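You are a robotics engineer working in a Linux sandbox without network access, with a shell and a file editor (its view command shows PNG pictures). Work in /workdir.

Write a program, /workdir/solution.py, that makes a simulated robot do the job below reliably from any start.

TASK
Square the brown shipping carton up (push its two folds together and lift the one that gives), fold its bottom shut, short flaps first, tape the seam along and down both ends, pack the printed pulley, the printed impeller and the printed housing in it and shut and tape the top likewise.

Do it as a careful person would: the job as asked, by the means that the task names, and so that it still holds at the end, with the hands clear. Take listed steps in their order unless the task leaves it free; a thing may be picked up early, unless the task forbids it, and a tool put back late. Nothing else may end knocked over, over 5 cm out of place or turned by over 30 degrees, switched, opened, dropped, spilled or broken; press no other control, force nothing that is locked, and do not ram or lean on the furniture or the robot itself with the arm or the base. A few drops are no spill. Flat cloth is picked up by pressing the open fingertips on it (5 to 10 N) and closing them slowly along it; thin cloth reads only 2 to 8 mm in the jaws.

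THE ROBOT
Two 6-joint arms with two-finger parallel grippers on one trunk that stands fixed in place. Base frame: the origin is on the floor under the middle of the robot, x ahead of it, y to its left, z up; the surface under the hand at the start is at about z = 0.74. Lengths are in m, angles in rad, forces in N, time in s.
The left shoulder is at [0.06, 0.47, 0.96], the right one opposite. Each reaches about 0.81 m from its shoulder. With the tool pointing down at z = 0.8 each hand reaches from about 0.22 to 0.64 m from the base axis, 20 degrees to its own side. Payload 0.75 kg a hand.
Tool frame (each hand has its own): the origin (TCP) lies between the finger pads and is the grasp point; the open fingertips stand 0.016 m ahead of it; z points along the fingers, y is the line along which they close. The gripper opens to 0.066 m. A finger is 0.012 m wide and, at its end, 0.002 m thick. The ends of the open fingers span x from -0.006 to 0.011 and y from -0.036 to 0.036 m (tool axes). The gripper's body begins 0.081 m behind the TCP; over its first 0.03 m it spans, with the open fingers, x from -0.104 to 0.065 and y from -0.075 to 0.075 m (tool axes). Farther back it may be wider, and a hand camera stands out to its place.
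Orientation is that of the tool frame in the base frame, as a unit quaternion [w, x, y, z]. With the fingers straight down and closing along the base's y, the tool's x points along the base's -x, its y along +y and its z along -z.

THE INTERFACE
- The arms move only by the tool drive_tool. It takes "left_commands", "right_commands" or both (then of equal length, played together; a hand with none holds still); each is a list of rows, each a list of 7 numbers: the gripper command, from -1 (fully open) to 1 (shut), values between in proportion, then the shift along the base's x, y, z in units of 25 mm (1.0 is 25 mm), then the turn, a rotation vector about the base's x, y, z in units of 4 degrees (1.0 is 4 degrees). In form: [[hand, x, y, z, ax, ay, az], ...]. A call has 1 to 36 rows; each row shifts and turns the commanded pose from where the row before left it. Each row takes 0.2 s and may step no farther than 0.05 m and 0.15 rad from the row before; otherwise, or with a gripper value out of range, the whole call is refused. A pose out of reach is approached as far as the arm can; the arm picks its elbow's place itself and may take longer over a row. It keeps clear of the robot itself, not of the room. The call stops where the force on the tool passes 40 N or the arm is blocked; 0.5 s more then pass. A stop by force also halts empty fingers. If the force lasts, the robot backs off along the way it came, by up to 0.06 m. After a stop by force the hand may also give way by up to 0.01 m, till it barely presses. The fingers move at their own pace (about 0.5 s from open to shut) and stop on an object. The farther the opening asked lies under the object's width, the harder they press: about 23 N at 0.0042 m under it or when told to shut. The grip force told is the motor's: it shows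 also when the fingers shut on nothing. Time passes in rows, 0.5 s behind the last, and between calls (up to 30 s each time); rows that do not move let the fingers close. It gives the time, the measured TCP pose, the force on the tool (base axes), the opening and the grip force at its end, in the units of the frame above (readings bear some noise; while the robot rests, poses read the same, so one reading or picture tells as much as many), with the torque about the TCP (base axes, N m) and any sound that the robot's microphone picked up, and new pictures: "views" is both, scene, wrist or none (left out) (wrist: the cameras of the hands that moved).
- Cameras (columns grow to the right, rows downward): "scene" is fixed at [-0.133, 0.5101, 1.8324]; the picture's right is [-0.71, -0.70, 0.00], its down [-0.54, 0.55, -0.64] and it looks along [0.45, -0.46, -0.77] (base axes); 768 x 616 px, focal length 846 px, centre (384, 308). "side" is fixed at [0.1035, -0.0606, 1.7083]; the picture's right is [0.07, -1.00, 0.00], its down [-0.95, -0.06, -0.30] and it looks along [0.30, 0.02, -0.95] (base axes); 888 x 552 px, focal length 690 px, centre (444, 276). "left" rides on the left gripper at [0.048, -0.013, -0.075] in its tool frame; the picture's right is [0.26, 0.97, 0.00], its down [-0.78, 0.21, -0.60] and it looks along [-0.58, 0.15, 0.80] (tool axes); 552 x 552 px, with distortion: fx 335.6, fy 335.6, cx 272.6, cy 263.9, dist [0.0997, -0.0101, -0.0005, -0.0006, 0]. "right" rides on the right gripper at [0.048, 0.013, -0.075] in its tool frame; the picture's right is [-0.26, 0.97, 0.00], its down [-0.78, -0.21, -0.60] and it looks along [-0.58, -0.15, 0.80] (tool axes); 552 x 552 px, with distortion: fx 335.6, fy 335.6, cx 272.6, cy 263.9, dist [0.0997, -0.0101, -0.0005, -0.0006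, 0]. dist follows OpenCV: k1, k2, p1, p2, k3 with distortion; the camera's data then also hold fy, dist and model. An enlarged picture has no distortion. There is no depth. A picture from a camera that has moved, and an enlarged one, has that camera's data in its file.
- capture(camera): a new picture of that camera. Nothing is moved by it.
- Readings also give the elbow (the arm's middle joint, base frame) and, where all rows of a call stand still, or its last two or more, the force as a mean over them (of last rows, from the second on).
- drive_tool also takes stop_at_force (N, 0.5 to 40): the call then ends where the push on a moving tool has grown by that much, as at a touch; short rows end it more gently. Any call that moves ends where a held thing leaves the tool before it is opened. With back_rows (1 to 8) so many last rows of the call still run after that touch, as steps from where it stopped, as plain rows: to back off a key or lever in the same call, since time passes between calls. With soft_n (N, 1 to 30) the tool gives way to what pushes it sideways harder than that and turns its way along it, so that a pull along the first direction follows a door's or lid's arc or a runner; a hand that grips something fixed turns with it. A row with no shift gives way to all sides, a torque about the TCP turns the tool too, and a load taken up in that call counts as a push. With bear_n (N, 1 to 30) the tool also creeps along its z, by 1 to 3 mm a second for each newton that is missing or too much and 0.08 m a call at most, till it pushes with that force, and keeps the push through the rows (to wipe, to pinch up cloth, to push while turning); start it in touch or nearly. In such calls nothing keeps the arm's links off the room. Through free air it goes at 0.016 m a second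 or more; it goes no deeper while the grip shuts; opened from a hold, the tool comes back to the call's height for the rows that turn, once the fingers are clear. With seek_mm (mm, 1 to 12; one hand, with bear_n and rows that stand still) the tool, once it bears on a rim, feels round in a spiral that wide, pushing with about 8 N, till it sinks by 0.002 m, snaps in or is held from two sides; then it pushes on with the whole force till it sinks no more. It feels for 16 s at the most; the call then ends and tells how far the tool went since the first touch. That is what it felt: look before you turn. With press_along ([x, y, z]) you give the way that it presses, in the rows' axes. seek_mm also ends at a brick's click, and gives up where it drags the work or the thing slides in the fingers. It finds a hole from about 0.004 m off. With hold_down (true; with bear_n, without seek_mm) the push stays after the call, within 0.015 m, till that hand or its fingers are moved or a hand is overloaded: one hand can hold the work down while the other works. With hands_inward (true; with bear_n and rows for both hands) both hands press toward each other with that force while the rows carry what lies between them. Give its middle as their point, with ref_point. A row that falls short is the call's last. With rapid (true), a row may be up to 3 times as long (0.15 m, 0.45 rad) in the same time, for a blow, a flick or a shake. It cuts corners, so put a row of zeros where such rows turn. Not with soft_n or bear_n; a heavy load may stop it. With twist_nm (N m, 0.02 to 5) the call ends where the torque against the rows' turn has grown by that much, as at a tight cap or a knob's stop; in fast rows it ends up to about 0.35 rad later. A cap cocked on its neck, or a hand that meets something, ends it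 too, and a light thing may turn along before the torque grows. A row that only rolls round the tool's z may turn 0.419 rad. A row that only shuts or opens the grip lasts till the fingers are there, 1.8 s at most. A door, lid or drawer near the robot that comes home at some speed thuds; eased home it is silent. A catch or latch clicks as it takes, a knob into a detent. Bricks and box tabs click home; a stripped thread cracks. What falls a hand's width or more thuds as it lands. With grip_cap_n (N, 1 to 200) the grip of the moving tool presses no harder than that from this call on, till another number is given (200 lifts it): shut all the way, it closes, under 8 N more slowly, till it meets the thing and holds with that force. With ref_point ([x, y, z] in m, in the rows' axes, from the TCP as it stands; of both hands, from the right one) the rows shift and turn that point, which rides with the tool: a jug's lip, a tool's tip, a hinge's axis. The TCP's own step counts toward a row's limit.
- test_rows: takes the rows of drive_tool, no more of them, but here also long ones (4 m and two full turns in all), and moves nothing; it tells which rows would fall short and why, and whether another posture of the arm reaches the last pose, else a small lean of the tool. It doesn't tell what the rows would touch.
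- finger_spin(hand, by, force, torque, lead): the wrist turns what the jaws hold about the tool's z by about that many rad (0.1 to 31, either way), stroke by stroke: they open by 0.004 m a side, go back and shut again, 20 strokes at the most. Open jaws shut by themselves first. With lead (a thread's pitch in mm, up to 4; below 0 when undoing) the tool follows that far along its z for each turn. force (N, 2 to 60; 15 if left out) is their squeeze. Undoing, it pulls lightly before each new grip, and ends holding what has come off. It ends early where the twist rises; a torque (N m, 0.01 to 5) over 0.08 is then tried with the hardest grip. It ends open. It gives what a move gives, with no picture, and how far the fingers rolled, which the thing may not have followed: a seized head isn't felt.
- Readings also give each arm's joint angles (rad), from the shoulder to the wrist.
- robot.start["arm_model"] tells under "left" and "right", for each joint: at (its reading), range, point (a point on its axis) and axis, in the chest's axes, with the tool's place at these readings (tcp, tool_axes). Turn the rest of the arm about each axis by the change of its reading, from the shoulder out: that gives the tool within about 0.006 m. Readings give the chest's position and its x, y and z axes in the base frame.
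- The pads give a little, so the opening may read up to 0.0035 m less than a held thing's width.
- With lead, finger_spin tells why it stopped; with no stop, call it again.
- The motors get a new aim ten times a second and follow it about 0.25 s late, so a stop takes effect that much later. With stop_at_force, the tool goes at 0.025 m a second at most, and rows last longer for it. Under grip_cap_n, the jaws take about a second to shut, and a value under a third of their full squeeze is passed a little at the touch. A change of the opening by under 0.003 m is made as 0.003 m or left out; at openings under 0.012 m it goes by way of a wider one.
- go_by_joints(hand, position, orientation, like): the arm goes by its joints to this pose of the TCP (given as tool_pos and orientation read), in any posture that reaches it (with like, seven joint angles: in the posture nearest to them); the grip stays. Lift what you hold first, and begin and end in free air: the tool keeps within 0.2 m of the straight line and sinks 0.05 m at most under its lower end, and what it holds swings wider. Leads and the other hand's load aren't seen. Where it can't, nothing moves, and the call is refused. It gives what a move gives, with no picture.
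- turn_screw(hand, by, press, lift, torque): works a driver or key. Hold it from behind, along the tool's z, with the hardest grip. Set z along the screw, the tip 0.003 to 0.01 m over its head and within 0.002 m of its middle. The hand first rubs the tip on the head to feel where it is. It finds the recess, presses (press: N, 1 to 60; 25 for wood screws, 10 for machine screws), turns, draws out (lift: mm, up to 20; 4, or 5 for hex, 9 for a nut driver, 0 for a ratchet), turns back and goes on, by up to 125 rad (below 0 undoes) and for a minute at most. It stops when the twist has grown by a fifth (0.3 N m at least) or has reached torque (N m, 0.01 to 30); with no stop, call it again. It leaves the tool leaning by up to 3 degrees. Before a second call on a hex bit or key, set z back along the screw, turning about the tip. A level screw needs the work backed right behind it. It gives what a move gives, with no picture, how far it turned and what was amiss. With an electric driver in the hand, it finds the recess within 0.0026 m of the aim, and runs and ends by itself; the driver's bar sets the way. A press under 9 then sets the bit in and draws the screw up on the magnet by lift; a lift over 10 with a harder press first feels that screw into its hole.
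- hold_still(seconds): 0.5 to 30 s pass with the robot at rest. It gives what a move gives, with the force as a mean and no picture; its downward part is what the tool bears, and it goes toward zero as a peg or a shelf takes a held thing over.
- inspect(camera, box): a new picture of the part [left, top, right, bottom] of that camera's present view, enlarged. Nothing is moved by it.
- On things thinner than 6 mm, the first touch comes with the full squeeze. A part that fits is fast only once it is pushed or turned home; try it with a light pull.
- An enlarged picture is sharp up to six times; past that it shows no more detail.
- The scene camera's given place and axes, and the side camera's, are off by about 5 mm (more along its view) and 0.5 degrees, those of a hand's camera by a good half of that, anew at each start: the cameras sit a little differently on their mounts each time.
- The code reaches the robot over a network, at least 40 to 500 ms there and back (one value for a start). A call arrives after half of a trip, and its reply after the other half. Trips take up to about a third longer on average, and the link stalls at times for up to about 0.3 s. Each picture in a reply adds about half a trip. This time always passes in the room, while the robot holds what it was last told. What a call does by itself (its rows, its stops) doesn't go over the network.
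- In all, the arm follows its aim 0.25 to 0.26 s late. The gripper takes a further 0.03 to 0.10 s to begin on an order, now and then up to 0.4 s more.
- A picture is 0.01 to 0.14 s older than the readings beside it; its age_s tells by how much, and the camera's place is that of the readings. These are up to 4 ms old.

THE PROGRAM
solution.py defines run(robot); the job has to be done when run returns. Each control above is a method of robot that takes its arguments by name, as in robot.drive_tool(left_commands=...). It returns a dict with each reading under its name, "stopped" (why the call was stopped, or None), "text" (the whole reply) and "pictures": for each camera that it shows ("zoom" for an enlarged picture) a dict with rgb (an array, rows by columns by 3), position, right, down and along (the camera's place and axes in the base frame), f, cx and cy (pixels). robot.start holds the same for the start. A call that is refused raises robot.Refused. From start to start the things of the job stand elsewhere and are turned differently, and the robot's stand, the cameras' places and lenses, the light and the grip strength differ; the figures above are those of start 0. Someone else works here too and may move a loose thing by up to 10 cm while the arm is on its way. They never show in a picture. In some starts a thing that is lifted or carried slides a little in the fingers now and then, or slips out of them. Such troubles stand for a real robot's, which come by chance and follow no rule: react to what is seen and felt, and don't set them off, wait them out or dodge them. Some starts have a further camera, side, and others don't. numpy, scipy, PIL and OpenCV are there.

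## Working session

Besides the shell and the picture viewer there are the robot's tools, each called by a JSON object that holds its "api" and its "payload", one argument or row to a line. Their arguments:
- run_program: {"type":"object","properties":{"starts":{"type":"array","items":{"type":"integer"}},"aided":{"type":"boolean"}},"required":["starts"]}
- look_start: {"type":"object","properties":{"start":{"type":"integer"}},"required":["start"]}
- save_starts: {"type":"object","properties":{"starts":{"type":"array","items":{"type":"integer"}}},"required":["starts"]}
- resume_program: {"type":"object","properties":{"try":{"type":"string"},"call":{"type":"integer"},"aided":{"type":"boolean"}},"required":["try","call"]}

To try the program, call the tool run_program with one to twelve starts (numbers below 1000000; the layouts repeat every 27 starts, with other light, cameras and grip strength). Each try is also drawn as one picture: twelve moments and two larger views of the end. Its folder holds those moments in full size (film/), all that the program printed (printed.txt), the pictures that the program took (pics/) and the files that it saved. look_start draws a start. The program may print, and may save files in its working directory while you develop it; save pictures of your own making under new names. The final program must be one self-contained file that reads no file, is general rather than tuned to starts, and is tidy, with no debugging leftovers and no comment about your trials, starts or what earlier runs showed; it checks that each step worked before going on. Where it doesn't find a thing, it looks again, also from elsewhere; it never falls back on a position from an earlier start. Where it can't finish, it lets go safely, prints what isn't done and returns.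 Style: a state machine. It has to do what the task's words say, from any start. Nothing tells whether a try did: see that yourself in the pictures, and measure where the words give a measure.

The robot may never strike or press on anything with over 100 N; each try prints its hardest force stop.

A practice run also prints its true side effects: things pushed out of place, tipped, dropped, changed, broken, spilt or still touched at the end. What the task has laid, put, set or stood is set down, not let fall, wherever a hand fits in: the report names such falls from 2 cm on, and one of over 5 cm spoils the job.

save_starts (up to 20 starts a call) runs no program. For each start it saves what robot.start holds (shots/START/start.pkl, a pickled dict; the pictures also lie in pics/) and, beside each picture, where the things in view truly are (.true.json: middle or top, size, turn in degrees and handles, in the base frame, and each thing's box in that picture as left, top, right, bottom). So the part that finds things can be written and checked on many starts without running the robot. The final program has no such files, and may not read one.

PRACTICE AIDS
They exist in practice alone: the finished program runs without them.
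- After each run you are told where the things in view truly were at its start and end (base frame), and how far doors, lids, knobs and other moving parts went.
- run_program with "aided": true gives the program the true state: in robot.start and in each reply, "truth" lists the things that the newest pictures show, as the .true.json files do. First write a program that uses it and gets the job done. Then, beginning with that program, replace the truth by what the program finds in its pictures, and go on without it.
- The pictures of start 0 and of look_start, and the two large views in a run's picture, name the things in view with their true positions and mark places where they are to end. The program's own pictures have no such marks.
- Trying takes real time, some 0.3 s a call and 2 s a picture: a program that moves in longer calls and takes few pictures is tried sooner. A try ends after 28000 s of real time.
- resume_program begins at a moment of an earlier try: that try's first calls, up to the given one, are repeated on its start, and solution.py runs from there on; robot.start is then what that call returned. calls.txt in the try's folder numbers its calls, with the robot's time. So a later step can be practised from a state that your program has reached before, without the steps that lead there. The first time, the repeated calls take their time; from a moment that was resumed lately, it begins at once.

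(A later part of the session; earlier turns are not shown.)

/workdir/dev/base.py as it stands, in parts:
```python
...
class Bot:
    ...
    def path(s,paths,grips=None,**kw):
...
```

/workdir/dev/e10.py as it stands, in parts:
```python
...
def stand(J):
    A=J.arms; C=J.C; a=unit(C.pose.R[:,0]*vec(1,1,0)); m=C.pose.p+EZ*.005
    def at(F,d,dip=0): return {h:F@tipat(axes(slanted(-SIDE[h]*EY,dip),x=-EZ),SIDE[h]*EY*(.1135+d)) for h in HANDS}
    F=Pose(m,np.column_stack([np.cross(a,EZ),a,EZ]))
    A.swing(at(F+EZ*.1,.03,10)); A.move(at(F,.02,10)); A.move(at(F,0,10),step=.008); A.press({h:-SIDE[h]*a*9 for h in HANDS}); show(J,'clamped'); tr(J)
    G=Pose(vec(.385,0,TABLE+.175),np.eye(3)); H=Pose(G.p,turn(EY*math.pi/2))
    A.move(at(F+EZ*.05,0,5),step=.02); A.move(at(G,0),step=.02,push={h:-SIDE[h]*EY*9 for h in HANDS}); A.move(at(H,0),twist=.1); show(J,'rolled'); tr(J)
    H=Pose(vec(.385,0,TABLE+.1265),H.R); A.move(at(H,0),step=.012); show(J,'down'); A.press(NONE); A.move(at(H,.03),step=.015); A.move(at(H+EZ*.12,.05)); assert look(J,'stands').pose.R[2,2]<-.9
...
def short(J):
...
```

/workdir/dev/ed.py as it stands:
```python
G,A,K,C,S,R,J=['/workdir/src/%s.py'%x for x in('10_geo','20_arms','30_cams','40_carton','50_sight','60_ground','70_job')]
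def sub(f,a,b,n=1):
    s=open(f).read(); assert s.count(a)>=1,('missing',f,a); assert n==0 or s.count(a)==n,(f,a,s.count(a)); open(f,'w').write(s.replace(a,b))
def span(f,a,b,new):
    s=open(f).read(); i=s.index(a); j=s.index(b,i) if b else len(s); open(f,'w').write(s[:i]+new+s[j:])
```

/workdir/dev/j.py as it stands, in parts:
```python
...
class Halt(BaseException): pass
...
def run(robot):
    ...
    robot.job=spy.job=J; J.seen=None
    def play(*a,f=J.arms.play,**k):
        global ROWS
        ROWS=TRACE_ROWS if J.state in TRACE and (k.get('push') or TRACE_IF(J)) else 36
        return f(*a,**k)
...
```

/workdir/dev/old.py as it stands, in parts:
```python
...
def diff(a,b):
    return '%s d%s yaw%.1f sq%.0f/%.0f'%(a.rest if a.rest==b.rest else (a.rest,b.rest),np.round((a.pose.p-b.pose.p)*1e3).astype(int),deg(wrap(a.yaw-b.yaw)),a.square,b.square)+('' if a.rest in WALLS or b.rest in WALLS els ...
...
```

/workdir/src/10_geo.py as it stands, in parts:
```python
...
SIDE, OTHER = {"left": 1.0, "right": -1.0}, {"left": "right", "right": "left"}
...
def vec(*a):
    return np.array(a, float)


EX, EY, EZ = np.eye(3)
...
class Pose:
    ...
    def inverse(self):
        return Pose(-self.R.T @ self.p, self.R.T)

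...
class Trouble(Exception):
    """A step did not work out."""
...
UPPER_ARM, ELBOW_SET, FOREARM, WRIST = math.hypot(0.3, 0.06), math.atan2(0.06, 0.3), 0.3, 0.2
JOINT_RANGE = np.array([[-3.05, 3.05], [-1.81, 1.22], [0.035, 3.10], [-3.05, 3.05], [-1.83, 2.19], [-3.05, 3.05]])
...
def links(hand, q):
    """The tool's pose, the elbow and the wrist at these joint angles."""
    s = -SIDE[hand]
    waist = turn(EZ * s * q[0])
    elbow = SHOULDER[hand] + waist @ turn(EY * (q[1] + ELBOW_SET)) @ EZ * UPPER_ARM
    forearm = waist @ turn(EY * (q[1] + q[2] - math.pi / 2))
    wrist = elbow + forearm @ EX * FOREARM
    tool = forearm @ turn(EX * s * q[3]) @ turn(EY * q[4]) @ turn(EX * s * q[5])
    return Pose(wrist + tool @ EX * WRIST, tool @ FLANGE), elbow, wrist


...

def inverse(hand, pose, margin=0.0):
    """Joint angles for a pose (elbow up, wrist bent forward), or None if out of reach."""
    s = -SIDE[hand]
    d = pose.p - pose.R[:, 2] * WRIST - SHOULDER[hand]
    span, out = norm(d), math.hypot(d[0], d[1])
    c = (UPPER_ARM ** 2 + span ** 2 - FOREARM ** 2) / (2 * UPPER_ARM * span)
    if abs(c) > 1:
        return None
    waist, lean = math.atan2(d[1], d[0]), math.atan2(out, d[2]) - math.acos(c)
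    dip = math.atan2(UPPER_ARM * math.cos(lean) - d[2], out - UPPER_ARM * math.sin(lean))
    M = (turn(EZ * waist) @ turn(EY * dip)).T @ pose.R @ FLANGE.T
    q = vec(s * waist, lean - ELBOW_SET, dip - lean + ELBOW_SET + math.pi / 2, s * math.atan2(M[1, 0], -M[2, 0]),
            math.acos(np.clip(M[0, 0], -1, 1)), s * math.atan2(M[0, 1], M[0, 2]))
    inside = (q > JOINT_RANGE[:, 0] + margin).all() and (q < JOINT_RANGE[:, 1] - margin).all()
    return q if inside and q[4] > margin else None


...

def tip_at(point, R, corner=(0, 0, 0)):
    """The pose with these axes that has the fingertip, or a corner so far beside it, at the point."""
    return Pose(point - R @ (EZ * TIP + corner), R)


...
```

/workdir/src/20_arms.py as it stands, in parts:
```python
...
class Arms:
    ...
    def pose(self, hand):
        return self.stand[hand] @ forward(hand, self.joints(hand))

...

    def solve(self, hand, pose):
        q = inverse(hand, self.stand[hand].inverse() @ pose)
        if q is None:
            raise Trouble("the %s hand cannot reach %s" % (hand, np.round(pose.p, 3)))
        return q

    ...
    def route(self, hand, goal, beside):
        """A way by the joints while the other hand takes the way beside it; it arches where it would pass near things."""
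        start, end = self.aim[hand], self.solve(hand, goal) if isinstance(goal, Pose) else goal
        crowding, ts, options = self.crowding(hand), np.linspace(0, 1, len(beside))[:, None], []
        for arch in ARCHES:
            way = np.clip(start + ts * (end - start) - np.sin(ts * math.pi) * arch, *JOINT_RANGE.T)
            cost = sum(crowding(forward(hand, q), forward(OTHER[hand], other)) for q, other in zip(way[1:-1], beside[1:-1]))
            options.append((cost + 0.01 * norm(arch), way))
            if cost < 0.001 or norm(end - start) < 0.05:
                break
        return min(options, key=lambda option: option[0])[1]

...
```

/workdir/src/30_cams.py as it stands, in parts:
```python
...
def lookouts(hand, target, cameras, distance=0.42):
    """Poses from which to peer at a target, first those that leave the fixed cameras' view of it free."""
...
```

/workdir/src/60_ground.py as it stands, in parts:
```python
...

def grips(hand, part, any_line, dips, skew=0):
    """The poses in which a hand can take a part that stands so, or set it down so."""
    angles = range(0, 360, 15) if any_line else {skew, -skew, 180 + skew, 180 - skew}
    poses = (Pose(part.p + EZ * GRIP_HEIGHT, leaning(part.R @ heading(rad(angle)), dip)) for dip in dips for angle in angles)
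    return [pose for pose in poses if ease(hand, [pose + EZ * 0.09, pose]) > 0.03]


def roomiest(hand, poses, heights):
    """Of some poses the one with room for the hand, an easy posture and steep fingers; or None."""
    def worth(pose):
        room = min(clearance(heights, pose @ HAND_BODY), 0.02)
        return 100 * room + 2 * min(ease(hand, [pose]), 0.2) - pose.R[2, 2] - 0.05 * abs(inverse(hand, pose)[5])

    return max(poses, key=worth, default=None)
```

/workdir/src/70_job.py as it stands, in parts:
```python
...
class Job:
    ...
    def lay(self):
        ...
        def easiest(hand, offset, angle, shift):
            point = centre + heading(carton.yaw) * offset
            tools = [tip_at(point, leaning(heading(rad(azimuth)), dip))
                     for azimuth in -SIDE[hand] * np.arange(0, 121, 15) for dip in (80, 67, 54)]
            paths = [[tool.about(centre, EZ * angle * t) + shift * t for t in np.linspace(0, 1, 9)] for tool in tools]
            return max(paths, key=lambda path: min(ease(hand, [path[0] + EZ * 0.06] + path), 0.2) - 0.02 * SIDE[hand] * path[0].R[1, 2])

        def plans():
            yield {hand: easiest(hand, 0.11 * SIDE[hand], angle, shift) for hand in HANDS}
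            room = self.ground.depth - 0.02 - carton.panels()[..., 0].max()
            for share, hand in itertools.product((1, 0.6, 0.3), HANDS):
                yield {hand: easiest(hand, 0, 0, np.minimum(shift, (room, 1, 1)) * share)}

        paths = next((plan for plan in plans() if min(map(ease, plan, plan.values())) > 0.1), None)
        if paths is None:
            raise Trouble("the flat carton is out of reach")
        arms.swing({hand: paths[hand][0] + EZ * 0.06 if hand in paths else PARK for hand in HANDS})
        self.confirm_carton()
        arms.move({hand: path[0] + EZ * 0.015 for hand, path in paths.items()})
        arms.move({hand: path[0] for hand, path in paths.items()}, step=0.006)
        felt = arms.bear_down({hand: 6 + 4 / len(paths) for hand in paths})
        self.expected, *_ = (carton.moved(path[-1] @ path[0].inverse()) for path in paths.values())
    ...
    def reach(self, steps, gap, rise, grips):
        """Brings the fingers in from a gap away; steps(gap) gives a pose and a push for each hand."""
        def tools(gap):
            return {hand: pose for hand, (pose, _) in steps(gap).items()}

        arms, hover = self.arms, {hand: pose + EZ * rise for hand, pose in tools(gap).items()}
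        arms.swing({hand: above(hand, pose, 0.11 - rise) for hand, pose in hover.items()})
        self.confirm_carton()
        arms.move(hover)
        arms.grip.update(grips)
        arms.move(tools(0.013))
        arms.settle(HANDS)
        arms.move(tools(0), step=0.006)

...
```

```bash
cd /workdir && cat src/30_cams.py src/40_carton.py
```

```text
# ----------------------------------------------------------------- cameras

COLOURS = {  # lowest and highest hue in degrees, least saturation
    "table": (75, 203, 0.15), "surely table": (75, 203, 0.2), "brown": (15, 55, 0.1), "red": (-70, 10, 0.2),
    "yellow": (37, 72, 0.42), "navy": (214, 250, 0.52), "orange": (22, 39, 0.42), "blue": (205, 224, 0.45),
    "tape": (18, 48, 0.45)}


class View:
    """One picture, freed of its distortion, with its camera's lens and true pose."""

    def __init__(self, name, picture, arms, edge=0.0):
        self.name, self.rgb, self.layers, self.edge = name, np.ascontiguousarray(picture["rgb"]), {}, edge
        self.robot = [solid for hand in HANDS for solid in arm_solids(hand, arms.joints(hand), arms.gap(hand))]
        self.focal = vec(picture["f"], picture.get("fy") or picture["f"])
        self.centre = vec(picture["cx"], picture["cy"]) - 0.5
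        self.size = np.array(self.rgb.shape[1::-1])
        if picture.get("dist") is not None:
            lens = np.vstack([np.column_stack([np.diag(self.focal), self.centre]), EZ])
            self.rgb = cv2.undistort(self.rgb, lens, np.asarray(picture["dist"], float))
        R = np.column_stack([picture[key] for key in ("right", "down", "along")])
        self.pose = self.told = Pose(picture["position"], Rotation.from_matrix(R).as_matrix())
        self.joints = {hand: arms.told_joints(hand) for hand in HANDS}
        if name in HANDS:
            self.mount = forward(name, self.joints[name]).inverse() @ self.told

    def correct(self, arms, mounts):
        """Puts the camera where it truly is, given the errors of the arms and of the cameras' mounts."""
        name, pose = self.name, self.told
        if name in HANDS:
            pose = arms.stand[name] @ forward(name, self.joints[name] + arms.zero[name]) @ self.mount
        self.pose = pose @ mounts.get(name, STILL)
        return self

    def pixel(self, points):
        """Where points show; those behind the camera land far outside."""
        d = (np.asarray(points, float) - self.pose.p) @ self.pose.R
        px = d[..., :2] / np.maximum(d[..., 2:], 0.01) * self.focal + self.centre
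        return np.where(d[..., 2:] > 0.01, np.clip(px, -1e4, 1e4), -1e4)

    def ray(self, pixels):
        n = (np.asarray(pixels, float) - self.centre) / self.focal
        return np.concatenate([n, np.ones(n.shape[:-1] + (1,))], -1) @ self.pose.R.T

    def sample(self, image, points, blend=cv2.INTER_LINEAR):
        """The image's values at a grid of points; zero outside the picture."""
        px = self.pixel(points).astype(np.float32)
        return cv2.remap(image, px[..., 0], px[..., 1], blend)

    def mask(self, colour):
        """1 where the picture has that colour, else 0."""
        if colour not in self.layers:
            smooth = cv2.GaussianBlur(self.rgb.astype(np.float32), (0, 0), 0.8)
            hue, saturation, value = cv2.split(cv2.cvtColor(smooth, cv2.COLOR_RGB2HSV))
            low, high, least = COLOURS[colour]
            fits = ((hue - low) % 360 < high - low) & (saturation > least) & (saturation * value > 9)
            if colour == "brown":  # in a strong light card looks grey, which can be told only against the table
                x, y = self.backdrop()
                fits |= (saturation < 0.15) & (value > 85) & (x > 0.27) & (x < 0.57) & (np.abs(y) < 0.6)
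            self.layers[colour] = fits.astype(np.float32)
        return self.layers[colour]

    def backdrop(self):
        """For each pixel the x and y at which its ray meets the table's plane."""
        rays = self.ray(np.stack(np.meshgrid(*map(np.arange, self.size)), -1))
        return np.moveaxis(self.pose.p + rays * (TABLE - self.pose.p[2]) / np.minimum(rays[..., 2:], -1e-3), -1, 0)[:2]

    def clear(self):
        """0 where the robot's own arms are in the picture, else 1."""
        clear = np.ones(self.size[::-1], np.float32)
        for solid in self.robot:
            window, mask = self.outline([solid], 4)
            clear[window] *= 1 - cv2.dilate(mask, box_kernel(9))
        return clear

    def evidence(self, colour):
        """How much each pixel speaks for a thing of that colour: the table rules it out, anything else may hide it."""
        if ("for", colour) not in self.layers:
            doubt, seen, clear = 0.15, self.mask(colour), self.clear()
            if colour == "brown":  # the robot and the floor in front of the table may look like card too
                doubt, seen = 0.03, seen * np.where(clear * self.backdrop()[0] > self.edge, 1, 0.05).astype(np.float32)
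            self.layers["for", colour] = (1 + doubt) * seen - (1 - doubt) * self.mask("surely table") * clear - doubt
        return self.layers["for", colour]

    def slopes(self):
        """The products xx, xy and yy of the picture's slopes in colour."""
        if "slopes" not in self.layers:
            light = cv2.GaussianBlur(np.log(self.rgb.astype(np.float32) + 25), (0, 0), 1.2)
            x, y = (cv2.Sobel(light, -1, k, 1 - k, scale=1 / 8) for k in (1, 0))
            products = np.stack([(a * b).mean(-1) for a, b in ((x, x), (x, y), (y, y))], -1)
            self.layers["slopes"] = products * self.clear()[..., None]
        return self.layers["slopes"]

    def outline(self, solids, margin=0):
        """The pixels that some convex solids cover, as a window of the picture and a mask in it."""
        corners = [self.pixel(solid) for solid in solids]
        every = np.concatenate(corners)
        low = np.clip(every.min(0).astype(int) - margin, 0, self.size)
        high = np.clip(every.max(0).astype(int) + margin + 2, 0, self.size)
        if (high <= low).any() or every.min() <= -1e4:
            return np.s_[:1, :1], np.zeros((1, 1), np.uint8)
        mask = np.zeros((high - low)[::-1], np.uint8)
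        for px in corners:
            cv2.fillConvexPoly(mask, cv2.convexHull(np.round((px - low) * 8).astype(np.int32)), 1, shift=3)
        return np.s_[low[1]:high[1], low[0]:high[0]], mask


class Map:
    """A grid over the table, rows along x and columns along y."""

    def __init__(self, cell, xs=(0.12, 0.84), ys=(-0.8, 0.7)):
        self.cell, self.corner = cell, vec(xs[0], ys[0])
        self.xy = np.stack(np.meshgrid(np.arange(*xs, cell), np.arange(*ys, cell), indexing="ij"), -1)

    def at(self, z):
        return np.concatenate([self.xy, np.full(self.xy.shape[:2] + (1,), z)], -1)

    def index(self, point):
        i = np.round((np.asarray(point)[..., :2] - self.corner) / self.cell).astype(int)
        return np.clip(i[..., 0], 0, self.xy.shape[0] - 1), np.clip(i[..., 1], 0, self.xy.shape[1] - 1)


def box_kernel(n):
    return np.ones((n, n), np.uint8)


class Calibration:
    """Finds the errors of the joints' zeros, the arms' stands and the cameras' mounts from the table's grain."""

    GRID = Map(0.00125)
    PATCH = 22

    def __init__(self, views):
        self.views = views
        self.names = sorted({view.name for view in views})
        spread = [[0.02, 0.01, 0.01, 0.05, 0.04, 0.05]] * 2 + [[0.0025] * 3 + [0.007, 0.007, 0.001]] * 2
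        spread += [[0.003] * 3 + [0.005] * 3 if name in HANDS else [0.006] * 3 + [0.009] * 3 for name in self.names]
        self.spread = np.concatenate(spread)
        self.values = np.zeros(len(self.spread))
        self.apply(self.values)

    def apply(self, values):
        parts = values.reshape(-1, 6)
        self.zero, self.mounts = dict(zip(HANDS, parts)), dict(zip(self.names, map(nudge, parts[4:])))
        self.stand = {hand: STILL.about(SHOULDER[hand], part[3:]) + part[:3] for hand, part in zip(HANDS, parts[2:])}
        for view in self.views:
            view.correct(self, self.mounts)

    def grain(self, view):
        """The table's grain as seen from straight above, and where it is seen."""
        points = self.GRID.at(TABLE)
        green = cv2.morphologyEx(view.mask("table").astype(np.uint8), cv2.MORPH_CLOSE, box_kernel(5))
        seen = view.sample(cv2.erode(green, box_kernel(5)), points, cv2.INTER_NEAREST).astype(np.float32)
        seen *= np.linalg.norm(points - view.pose.p, axis=-1) * 0.45 < view.pose.p[2] - TABLE
        light = view.sample(np.log(cv2.GaussianBlur(view.rgb.sum(-1).astype(np.float32), (0, 0), 0.7) + 20), points)
        fine, coarse = (cv2.GaussianBlur(light * seen, (0, 0), s) / (cv2.GaussianBlur(seen, (0, 0), s) + 1e-3)
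                        for s in (0.9, 3.5))
        return np.clip((fine - coarse) * seen, -0.1, 0.1), cv2.blur(seen, (2 * self.PATCH + 1,) * 2)

    def match(self, a, b, reach, stride):
        """Points of the map a and where their grain lies on the map b."""
        (grain_a, cover_a), (grain_b, cover_b) = a, b
        w, pairs = self.PATCH, []
        wide = cv2.copyMakeBorder(grain_b, reach, reach, reach, reach, cv2.BORDER_CONSTANT)
        usable = (cover_a > 0.85) & (cover_b > (0.4 if reach > 20 else 0.8))
        for i, j in np.argwhere(usable[w:-w:stride, w:-w:stride]) * stride + w:
            score = cv2.matchTemplate(wide[i - w:i + w + 2 * reach + 1, j - w:j + w + 2 * reach + 1],
                                      grain_a[i - w:i + w + 1, j - w:j + w + 1], cv2.TM_CCORR)
            m, n = np.unravel_index(score.argmax(), score.shape)
            if not (0 < m < 2 * reach and 0 < n < 2 * reach):
                continue
            found = wide[i - w + m:i + w + m + 1, j - w + n:j + w + n + 1]
            if score[m, n] > 0.35 * norm(found) * norm(grain_a[i - w:i + w + 1, j - w:j + w + 1]):
                peak = [0.5 * (s[0] - s[2]) / (s[0] - 2 * s[1] + s[2] - 1e-12)
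                        for s in (score[m - 1:m + 2, n], score[m, n - 1:n + 2])]
                pairs.append([self.GRID.xy[i, j], self.GRID.xy[i, j] + (vec(m, n) - reach + peak) * self.GRID.cell])
        if len(pairs) < 8:
            return None
        pairs = np.array(pairs)
        _, agree = cv2.estimateAffine2D(pairs[:, 0] * 1000, pairs[:, 1] * 1000, ransacReprojThreshold=4)
        pairs = pairs[agree[:, 0] > 0]
        if len(pairs) < 8 or agree.mean() < 0.25:
            return None
        pairs = pairs[::math.ceil(len(pairs) / 24)]
        return np.concatenate([pairs, np.full((len(pairs), 2, 1), TABLE)], -1)

    def refine(self, reach, stride):
        """One round of matching and fitting. Gives the matched pictures of each camera and the error left."""
        maps = [self.grain(view) for view in self.views]
        ties = []
        for i, a in enumerate(self.views):
            for j, b in enumerate(self.views[:i]):
                pairs = self.match(maps[i], maps[j], reach, stride)
                if pairs is not None:
                    ties.append((i, a.pixel(pairs[:, 0]), j, b.pixel(pairs[:, 1])))
        if not ties:
            return {}, math.inf
        owner = np.concatenate([np.full(len(tie[1]), tie[k]) for k in (0, 2) for tie in ties])
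        pixels = np.concatenate([tie[k] for k in (1, 3) for tie in ties])
        rays = {i: self.views[i].ray(pixels[owner == i]) @ self.views[i].pose.R for i in set(owner)}

        def misfit(values):
            self.apply(values)
            points = np.zeros((len(owner), 2))
            for i, ray in rays.items():
                camera = self.views[i].pose
                d = ray @ camera.R.T
                points[owner == i] = camera.p[:2] + d[:, :2] * (TABLE - camera.p[2]) / d[:, 2:]
            first, second = np.split(points, 2)
            return np.concatenate([(first - second).ravel() / 0.001, values / self.spread])

        fit = least_squares(misfit, self.values, x_scale=self.spread, loss="soft_l1", max_nfev=15)
        self.values = fit.x
        self.apply(self.values)
        matched = {name: sum(self.views[i].name == name for i in rays) for name in self.names}
        return matched, float(np.median(np.abs(fit.fun[:-len(self.values)]))) * 0.001

    def run(self):
        for reach, stride in ((48, 24), (24, 24), (8, 22), (4, 22)):
            matched, error = self.refine(reach, stride)
        return all(matched.get(hand, 0) >= 4 for hand in HANDS) and error < 0.001


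SURVEY = np.radians([[41, 24, 62, -2, 92, -92], [89, 10, 106, -68, 92, -74], [71, -7, 130, -97, 44, -64],
                     [41, 28, 63, 1, 86, 107], [-24, -27, 144, 74, 58, 94], [-44, -44, 155, 68, 78, 24]])
PARK = np.radians([0, -40, 120, 0, 85, 0])


def peering(hand, target, azimuth, dip, distance):
    """A pose from which the hand's camera sees the target clear of the fingers. The angles are in degrees."""
    R = leaning(heading(rad(azimuth)), dip + 21)
    return Pose(target - R @ (unit(vec(-0.36, 0.09 * SIDE[hand], 0.93)) * distance + vec(0.048, 0, -0.075)), R)


def lookouts(hand, target, cameras, distance=0.42):
    """Poses from which to peer at a target, first those that leave the fixed cameras' view of it free."""
    found = []
    for swing, dip in itertools.product((0, 20, 40, 60, -20), (45, 35, 57)):
        pose = peering(hand, target, -SIDE[hand] * (90 - swing), dip, distance)
        if ease(hand, [pose]) > 0.1:
            _, elbow, wrist = links(hand, inverse(hand, pose))
            arm = np.concatenate([np.linspace(pose.p, wrist, 4), np.linspace(wrist, elbow, 5)])
            free = [np.linalg.norm(np.cross(arm - camera, unit(target - camera)), axis=1).min() for camera in cameras]
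            found.append((abs(swing) + abs(dip - 45) - 1000 * np.minimum(free, 0.19).sum(), pose))
    return [pose for _, pose in sorted(found, key=lambda entry: entry[0])]


# ------------------------------------------------------------------ carton

LONG, WIDE, FLAP, CARD, TAPE = 0.22, 0.15, 0.075, 0.0035, 0.048
WALLS = ("front", "left", "back", "right")
SHORT_WALLS, LONG_WALLS = ("left", "right"), ("front", "back")
CREASE = {"front": 0.0513, "back": 0.0513, "left": 0.0475, "right": 0.0475}  # from a wall's middle to its flaps
TOP, BOTTOM = 1, -1


class Carton:
    """The carton's place and shape. Its x runs to the left wall, y to the back wall and z to the top flaps.

    It rests with one end up (TOP or BOTTOM), or lies with a wall down. The angle between the front and the left
    wall is its square; a flap's angle is 0 in line with its wall and 90 when shut. Both are in degrees.
    """

    def __init__(self, rest, place, yaw, square=90.0, flaps=None, taped=()):
        self.rest, self.yaw, self.square, self.taped = rest, yaw, square, taped
        self.flaps = {key: 90.0 if key[1] in taped else (flaps or {}).get(key, 0.0)
                      for key in itertools.product(WALLS, (TOP, BOTTOM))}
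        if rest in WALLS:
            middle, along, out, _ = self.wall(rest)
            R, height = np.array([along, np.cross(-out, along), -out]), middle @ out + CARD / 2
        else:
            R = np.diag([1.0, rest, rest])
            height = max(CREASE[wall] + max(FLAP * math.cos(rad(self.flaps[wall, -rest])), CARD / 2) for wall in WALLS)
        self.pose = Pose(vec(place[0], place[1], TABLE + height), turn(EZ * yaw) @ R)

    def but(self, **changes):
        """A copy with some things changed."""
        flaps = {**self.flaps, **changes.pop("flaps", {})}
        kept = {"rest": self.rest, "place": self.pose.p, "yaw": self.yaw, "square": self.square, "taped": self.taped}
        return Carton(**{**kept, **changes}, flaps=flaps)

    def moved(self, motion):
        """The carton as it comes to rest after this motion."""
        pose = motion @ self.pose
        downs = {**{wall: self.wall(wall)[2] for wall in WALLS}, TOP: -EZ, BOTTOM: EZ}
        rest = min(downs, key=lambda key: pose.R[2] @ downs[key])
        along = pose.R @ (self.wall(rest)[1] if rest in WALLS else EX)
        return self.but(rest=rest, place=pose.p, yaw=bearing(along))

    def wall(self, name):
        """A wall's middle, its level direction and its outward normal in the carton's axes, and its length."""
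        slant = vec(-math.cos(rad(self.square)), math.sin(rad(self.square)), 0)
        sign = 1 if name in ("front", "left") else -1
        if name in LONG_WALLS:
            middle, along, length = -sign * slant * WIDE / 2, sign * EX, LONG
        else:
            middle, along, length = sign * EX * LONG / 2, sign * slant, WIDE
        out = vec(along[1], -along[0], 0)
        return middle + out * CARD / 2, along, out, length

    def hinge(self, name):
        """The middle of the crease of a wall's upper flap, and the wall's outward normal."""
        middle, _, out, _ = self.wall(name)
        return self.pose @ (middle + EZ * self.rest * CREASE[name]), self.pose.R @ out

    def facing(self, walls):
        """Which of two opposite walls faces which hand."""
        return dict(zip(HANDS, sorted(walls, key=lambda wall: -self.pose.R[1] @ self.wall(wall)[2])))

    def upper(self, walls):
        """The angles of these walls' upper flaps."""
        return [self.flaps[wall, self.rest] for wall in walls]

    def panels(self):
        """The corners of the walls and flaps: for each wall the wall itself, its top flap and its bottom flap."""
        quads = []
        for name in WALLS:
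            middle, along, out, length = self.wall(name)
            side, rise = along * (length + CARD) / 2, EZ * CREASE[name]
            quads.append([middle - side - rise, middle + side - rise, middle + side + rise, middle - side + rise])
            for end in (TOP, BOTTOM):
                angle, root, side = rad(self.flaps[name, end]), middle + rise * end, along * (length / 2 - 0.003)
                reach = (EZ * end * math.cos(angle) - out * math.sin(angle)) * FLAP
                quads.append([root - side, root + side, root + side + reach, root - side + reach])
        return self.pose @ np.array(quads)

    def edges(self):
        """The lines that show on the carton and its tape, as pairs of points, and how clearly each does."""
        quads, weights = self.panels(), np.ones((len(WALLS), 3, 4))
        weights[:, 0] = 0, 1, 0, 0
        weights[:, 1:, 0] = [[min(abs(self.flaps[wall, end]) / 40, 1) for end in (TOP, BOTTOM)] for wall in WALLS]
        weights[:, 1:, 2] = [end not in self.taped for end in (TOP, BOTTOM)]
        lines, weights = list(np.stack([quads, np.roll(quads, -1, 1)], 2).reshape(-1, 2, 3)), list(weights.ravel())
        x, z = LONG / 2 + 2 * CARD, CREASE["front"] + CARD
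        for end, y in itertools.product(self.taped, (-TAPE / 2, TAPE / 2)):
            run = self.pose @ np.array([[-x, y, 0], [-x, y, z * end], [x, y, z * end], [x, y, 0]])
            lines += list(zip(run, run[1:]))
            weights += [1, 1.5, 1]
        return np.array(lines), np.array(weights)

    def apart(self, other):
        """The farthest that a corner of the walls lies from its like."""
        return float(np.linalg.norm(self.panels()[::3] - other.panels()[::3], axis=-1).max())
```

```bash
cd /workdir && cat > /tmp/e1.py <<'EOF'
exec(open('/workdir/dev/ed.py').read())
span(G,'def inverse(hand, pose, margin=0.0):','    s = -SIDE[hand]\n    d = pose.p','''def inverse(hand, pose):
    """Joint angles for a pose (elbow up, wrist bent forward), or None if the arm is too short."""
''')
span(G,'    q = vec(s * waist, lean - ELBOW_SET','def tip_at','''    return vec(s * waist, lean - ELBOW_SET, dip - lean + ELBOW_SET + math.pi / 2, s * math.atan2(M[1, 0], -M[2, 0]),
               math.acos(np.clip(M[0, 0], -1, 1)), s * math.atan2(M[0, 1], M[0, 2]))


''')
span(A,'    def solve(self, hand, pose):','    def play(','''    def limits(self, hand):
        """The joints' lowest and highest angles, such that the true angles and the told ones are both in range."""
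        return JOINT_RANGE[:, 0] + np.maximum(self.zero[hand], 0), JOINT_RANGE[:, 1] + np.minimum(self.zero[hand], 0)

    def posture(self, hand, pose):
        """The joint angles for a pose, or None if it is out of reach."""
        q, (low, high) = inverse(hand, self.stand[hand].inverse() @ pose), self.limits(hand)
        return q if q is not None and (q > low).all() and (q < high).all() else None

    def solve(self, hand, pose):
        q = self.posture(hand, pose)
        if q is None:
            raise Trouble("the %s hand cannot reach %s" % (hand, np.round(pose.p, 3)))
        return q

    def ease(self, hand, path):
        """How far, in rad, the arm stays from its limits, from full stretch and from a straight wrist along a path."""
        track = [self.posture(hand, pose) for pose in path]
        if any(q is None for q in track) or np.abs(np.diff(track, axis=0)).max(initial=0) > 1.2:
            return -1.0
        q, (low, high) = np.array(track), self.limits(hand)
        return min((q - low).min(), (high - q).min(), q[:, 4].min() - 0.25, q[:, 2].min() / 2 - 0.25)

    def above(self, hand, pose, height):
        """The pose raised by so much, or by as much of it as the arm reaches with ease."""
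        raised = (pose + EZ * rise for rise in np.linspace(height, 0, 9))
        return next((high for high in raised if self.ease(hand, [high]) > 0), pose)

''')
sub(A,'* arch, *JOINT_RANGE.T)','* arch, *self.limits(hand))')
sub(A,'{hand: above(hand,','{hand: self.above(hand,',2)
sub(K,'def lookouts(hand,','def lookouts(arms, hand,')
sub(K,'if ease(hand, [pose])','if arms.ease(hand, [pose])')
sub(R,'def grips(hand,','def grips(arms, hand,')
sub(R,'def roomiest(hand,','def roomiest(arms, hand,')
sub(R,'if ease(hand','if arms.ease(hand')
sub(R,'min(ease(hand','min(arms.ease(hand')
import re
s=open(J).read()
s=s.replace('min(map(ease,','min(map(arms.ease,')
s=re.sub(r'(?<![\w.])ease\(','arms.ease(',s); s=re.sub(r'(?<![\w.])above\(','arms.above(',s)
s=re.sub(r'(?<![\w.])(grips|roomiest|lookouts)\(',r'\1(arms, ',s)
open(J,'w').write(s)
EOF
python /tmp/e1.py; grep -n "arms.ease\|arms.above\|(arms, " src/70_job.py; sed -n '/tape_far_wall/,/return_gun/p' runs/069_start164/log.txt | head -60
```

```text
132:        poses = [pose for pose in poses if arms.ease(hand, [pose]) > 0.1 and pose.p[1] * SIDE[hand] > 0.05]
165:            self.lookout[hand] = lookouts(arms, hand, vec(self.middle, 0, 0.82), cameras)
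257:        return grips(arms, "left", *self.parts[name], [70])
276:            grip = roomiest(arms, hand, choices(), self.heights(name))
327:            parts = [part for part in parts if grips(arms, "left", part, False, [70]) and
328:                     arms.ease(hand, [part @ self.hold + EZ * 0.08, part @ self.hold]) > 0.05]
333:        put = roomiest(arms, hand, [part @ self.hold for part in parts], heights)
348:                tries = (grips(arms, hand, *self.parts[name], (90, 80, 70, 60, 50), skew) for skew in (0, 15, 30))
412:            return max(paths, key=lambda path: min(arms.ease(hand, [path[0] + EZ * 0.06] + path), 0.2) - 0.02 * SIDE[hand] * path[0].R[1, 2])
420:        paths = next((plan for plan in plans() if min(map(arms.ease, plan, plan.values())) > 0.1), None)
559:            if (margin := arms.ease(hand, path)) > 0.02:
565:        self.alone(hand, arms.above(hand, path[0], 0.04))
589:        arms.swing({hand: arms.above(hand, pose, 0.11 - rise) for hand, pose in hover.items()})
706:            if arms.ease("right", [path[0] + EZ * 0.07, *path, path[-1] + EZ * 0.05]) > 0.06:
761:            if arms.ease("right", [pose]) > -0.02:
>tape_far_wall #240 t=368
       tape_far_wall -37(122,-4,-42)r .r . -14(123,-4,-15)r . .r free(134,-10,2)
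>tape_seam #261 t=382
       tape_seam 98(97,-6,11) .r . 72(66,-6,11)r . .r 33(30,-11,12) .r . -7(-10,-10,11)r .r . -46(-50,-11,12)r .r . -85(-87,-12,11)r .r free(-98,-11,11)
>tape_near_wall #306 t=421
       tape_near_wall -20(-128,-4,-13)r . . -2(-125,-14,0) free(-153,-12,-27)
       tape_near_wall -16(-127,-14,-20) . . -36(-127,-17,-43) free(-156,-10,-59)
       tape_near_wall -20(-127,-17,-24) . . 0(-128,-14,-7) free(-152,-14,-23)
       tape_near_wall -16(-129,-18,-22) . . -40(-127,-17,-46) free(-153,-10,-62)
       tape_near_wall -20(-127,-8,-25)r .r . 0(-122,-7,3)r free(-148,-8,-20)
       tape_near_wall -16(-127,-7,-16)r .r . -40(-128,-8,-45)r free(-154,-6,-64)
>cut #390 t=475
       cut . .r .S
>return_gun #400 t=489
>tape_far_wall #621 t=866
       tape_far_wall -37(123,1,-41)r .r . -14(125,2,-16)r . .r free(136,-4,3)
>tape_seam #642 t=880
       tape_seam 98(97,-2,11) . .r 72(66,2,11) .r .r 33(30,0,11) .r .r -7(-9,0,11)r . .r -46(-51,0,11)r .r . -85(-89,-1,11)r .r free(-95,-1,11)
>tape_near_wall #687 t=920
       tape_near_wall -20(-128,2,-19)r . . -2(-123,0,1) free(-148,0,-19)
       tape_near_wall -16(-129,-5,-23)r .r . -36(-128,-8,-42) free(-152,4,-55)
>cut #715 t=939
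       cut . . .S
>return_gun #725 t=954
```

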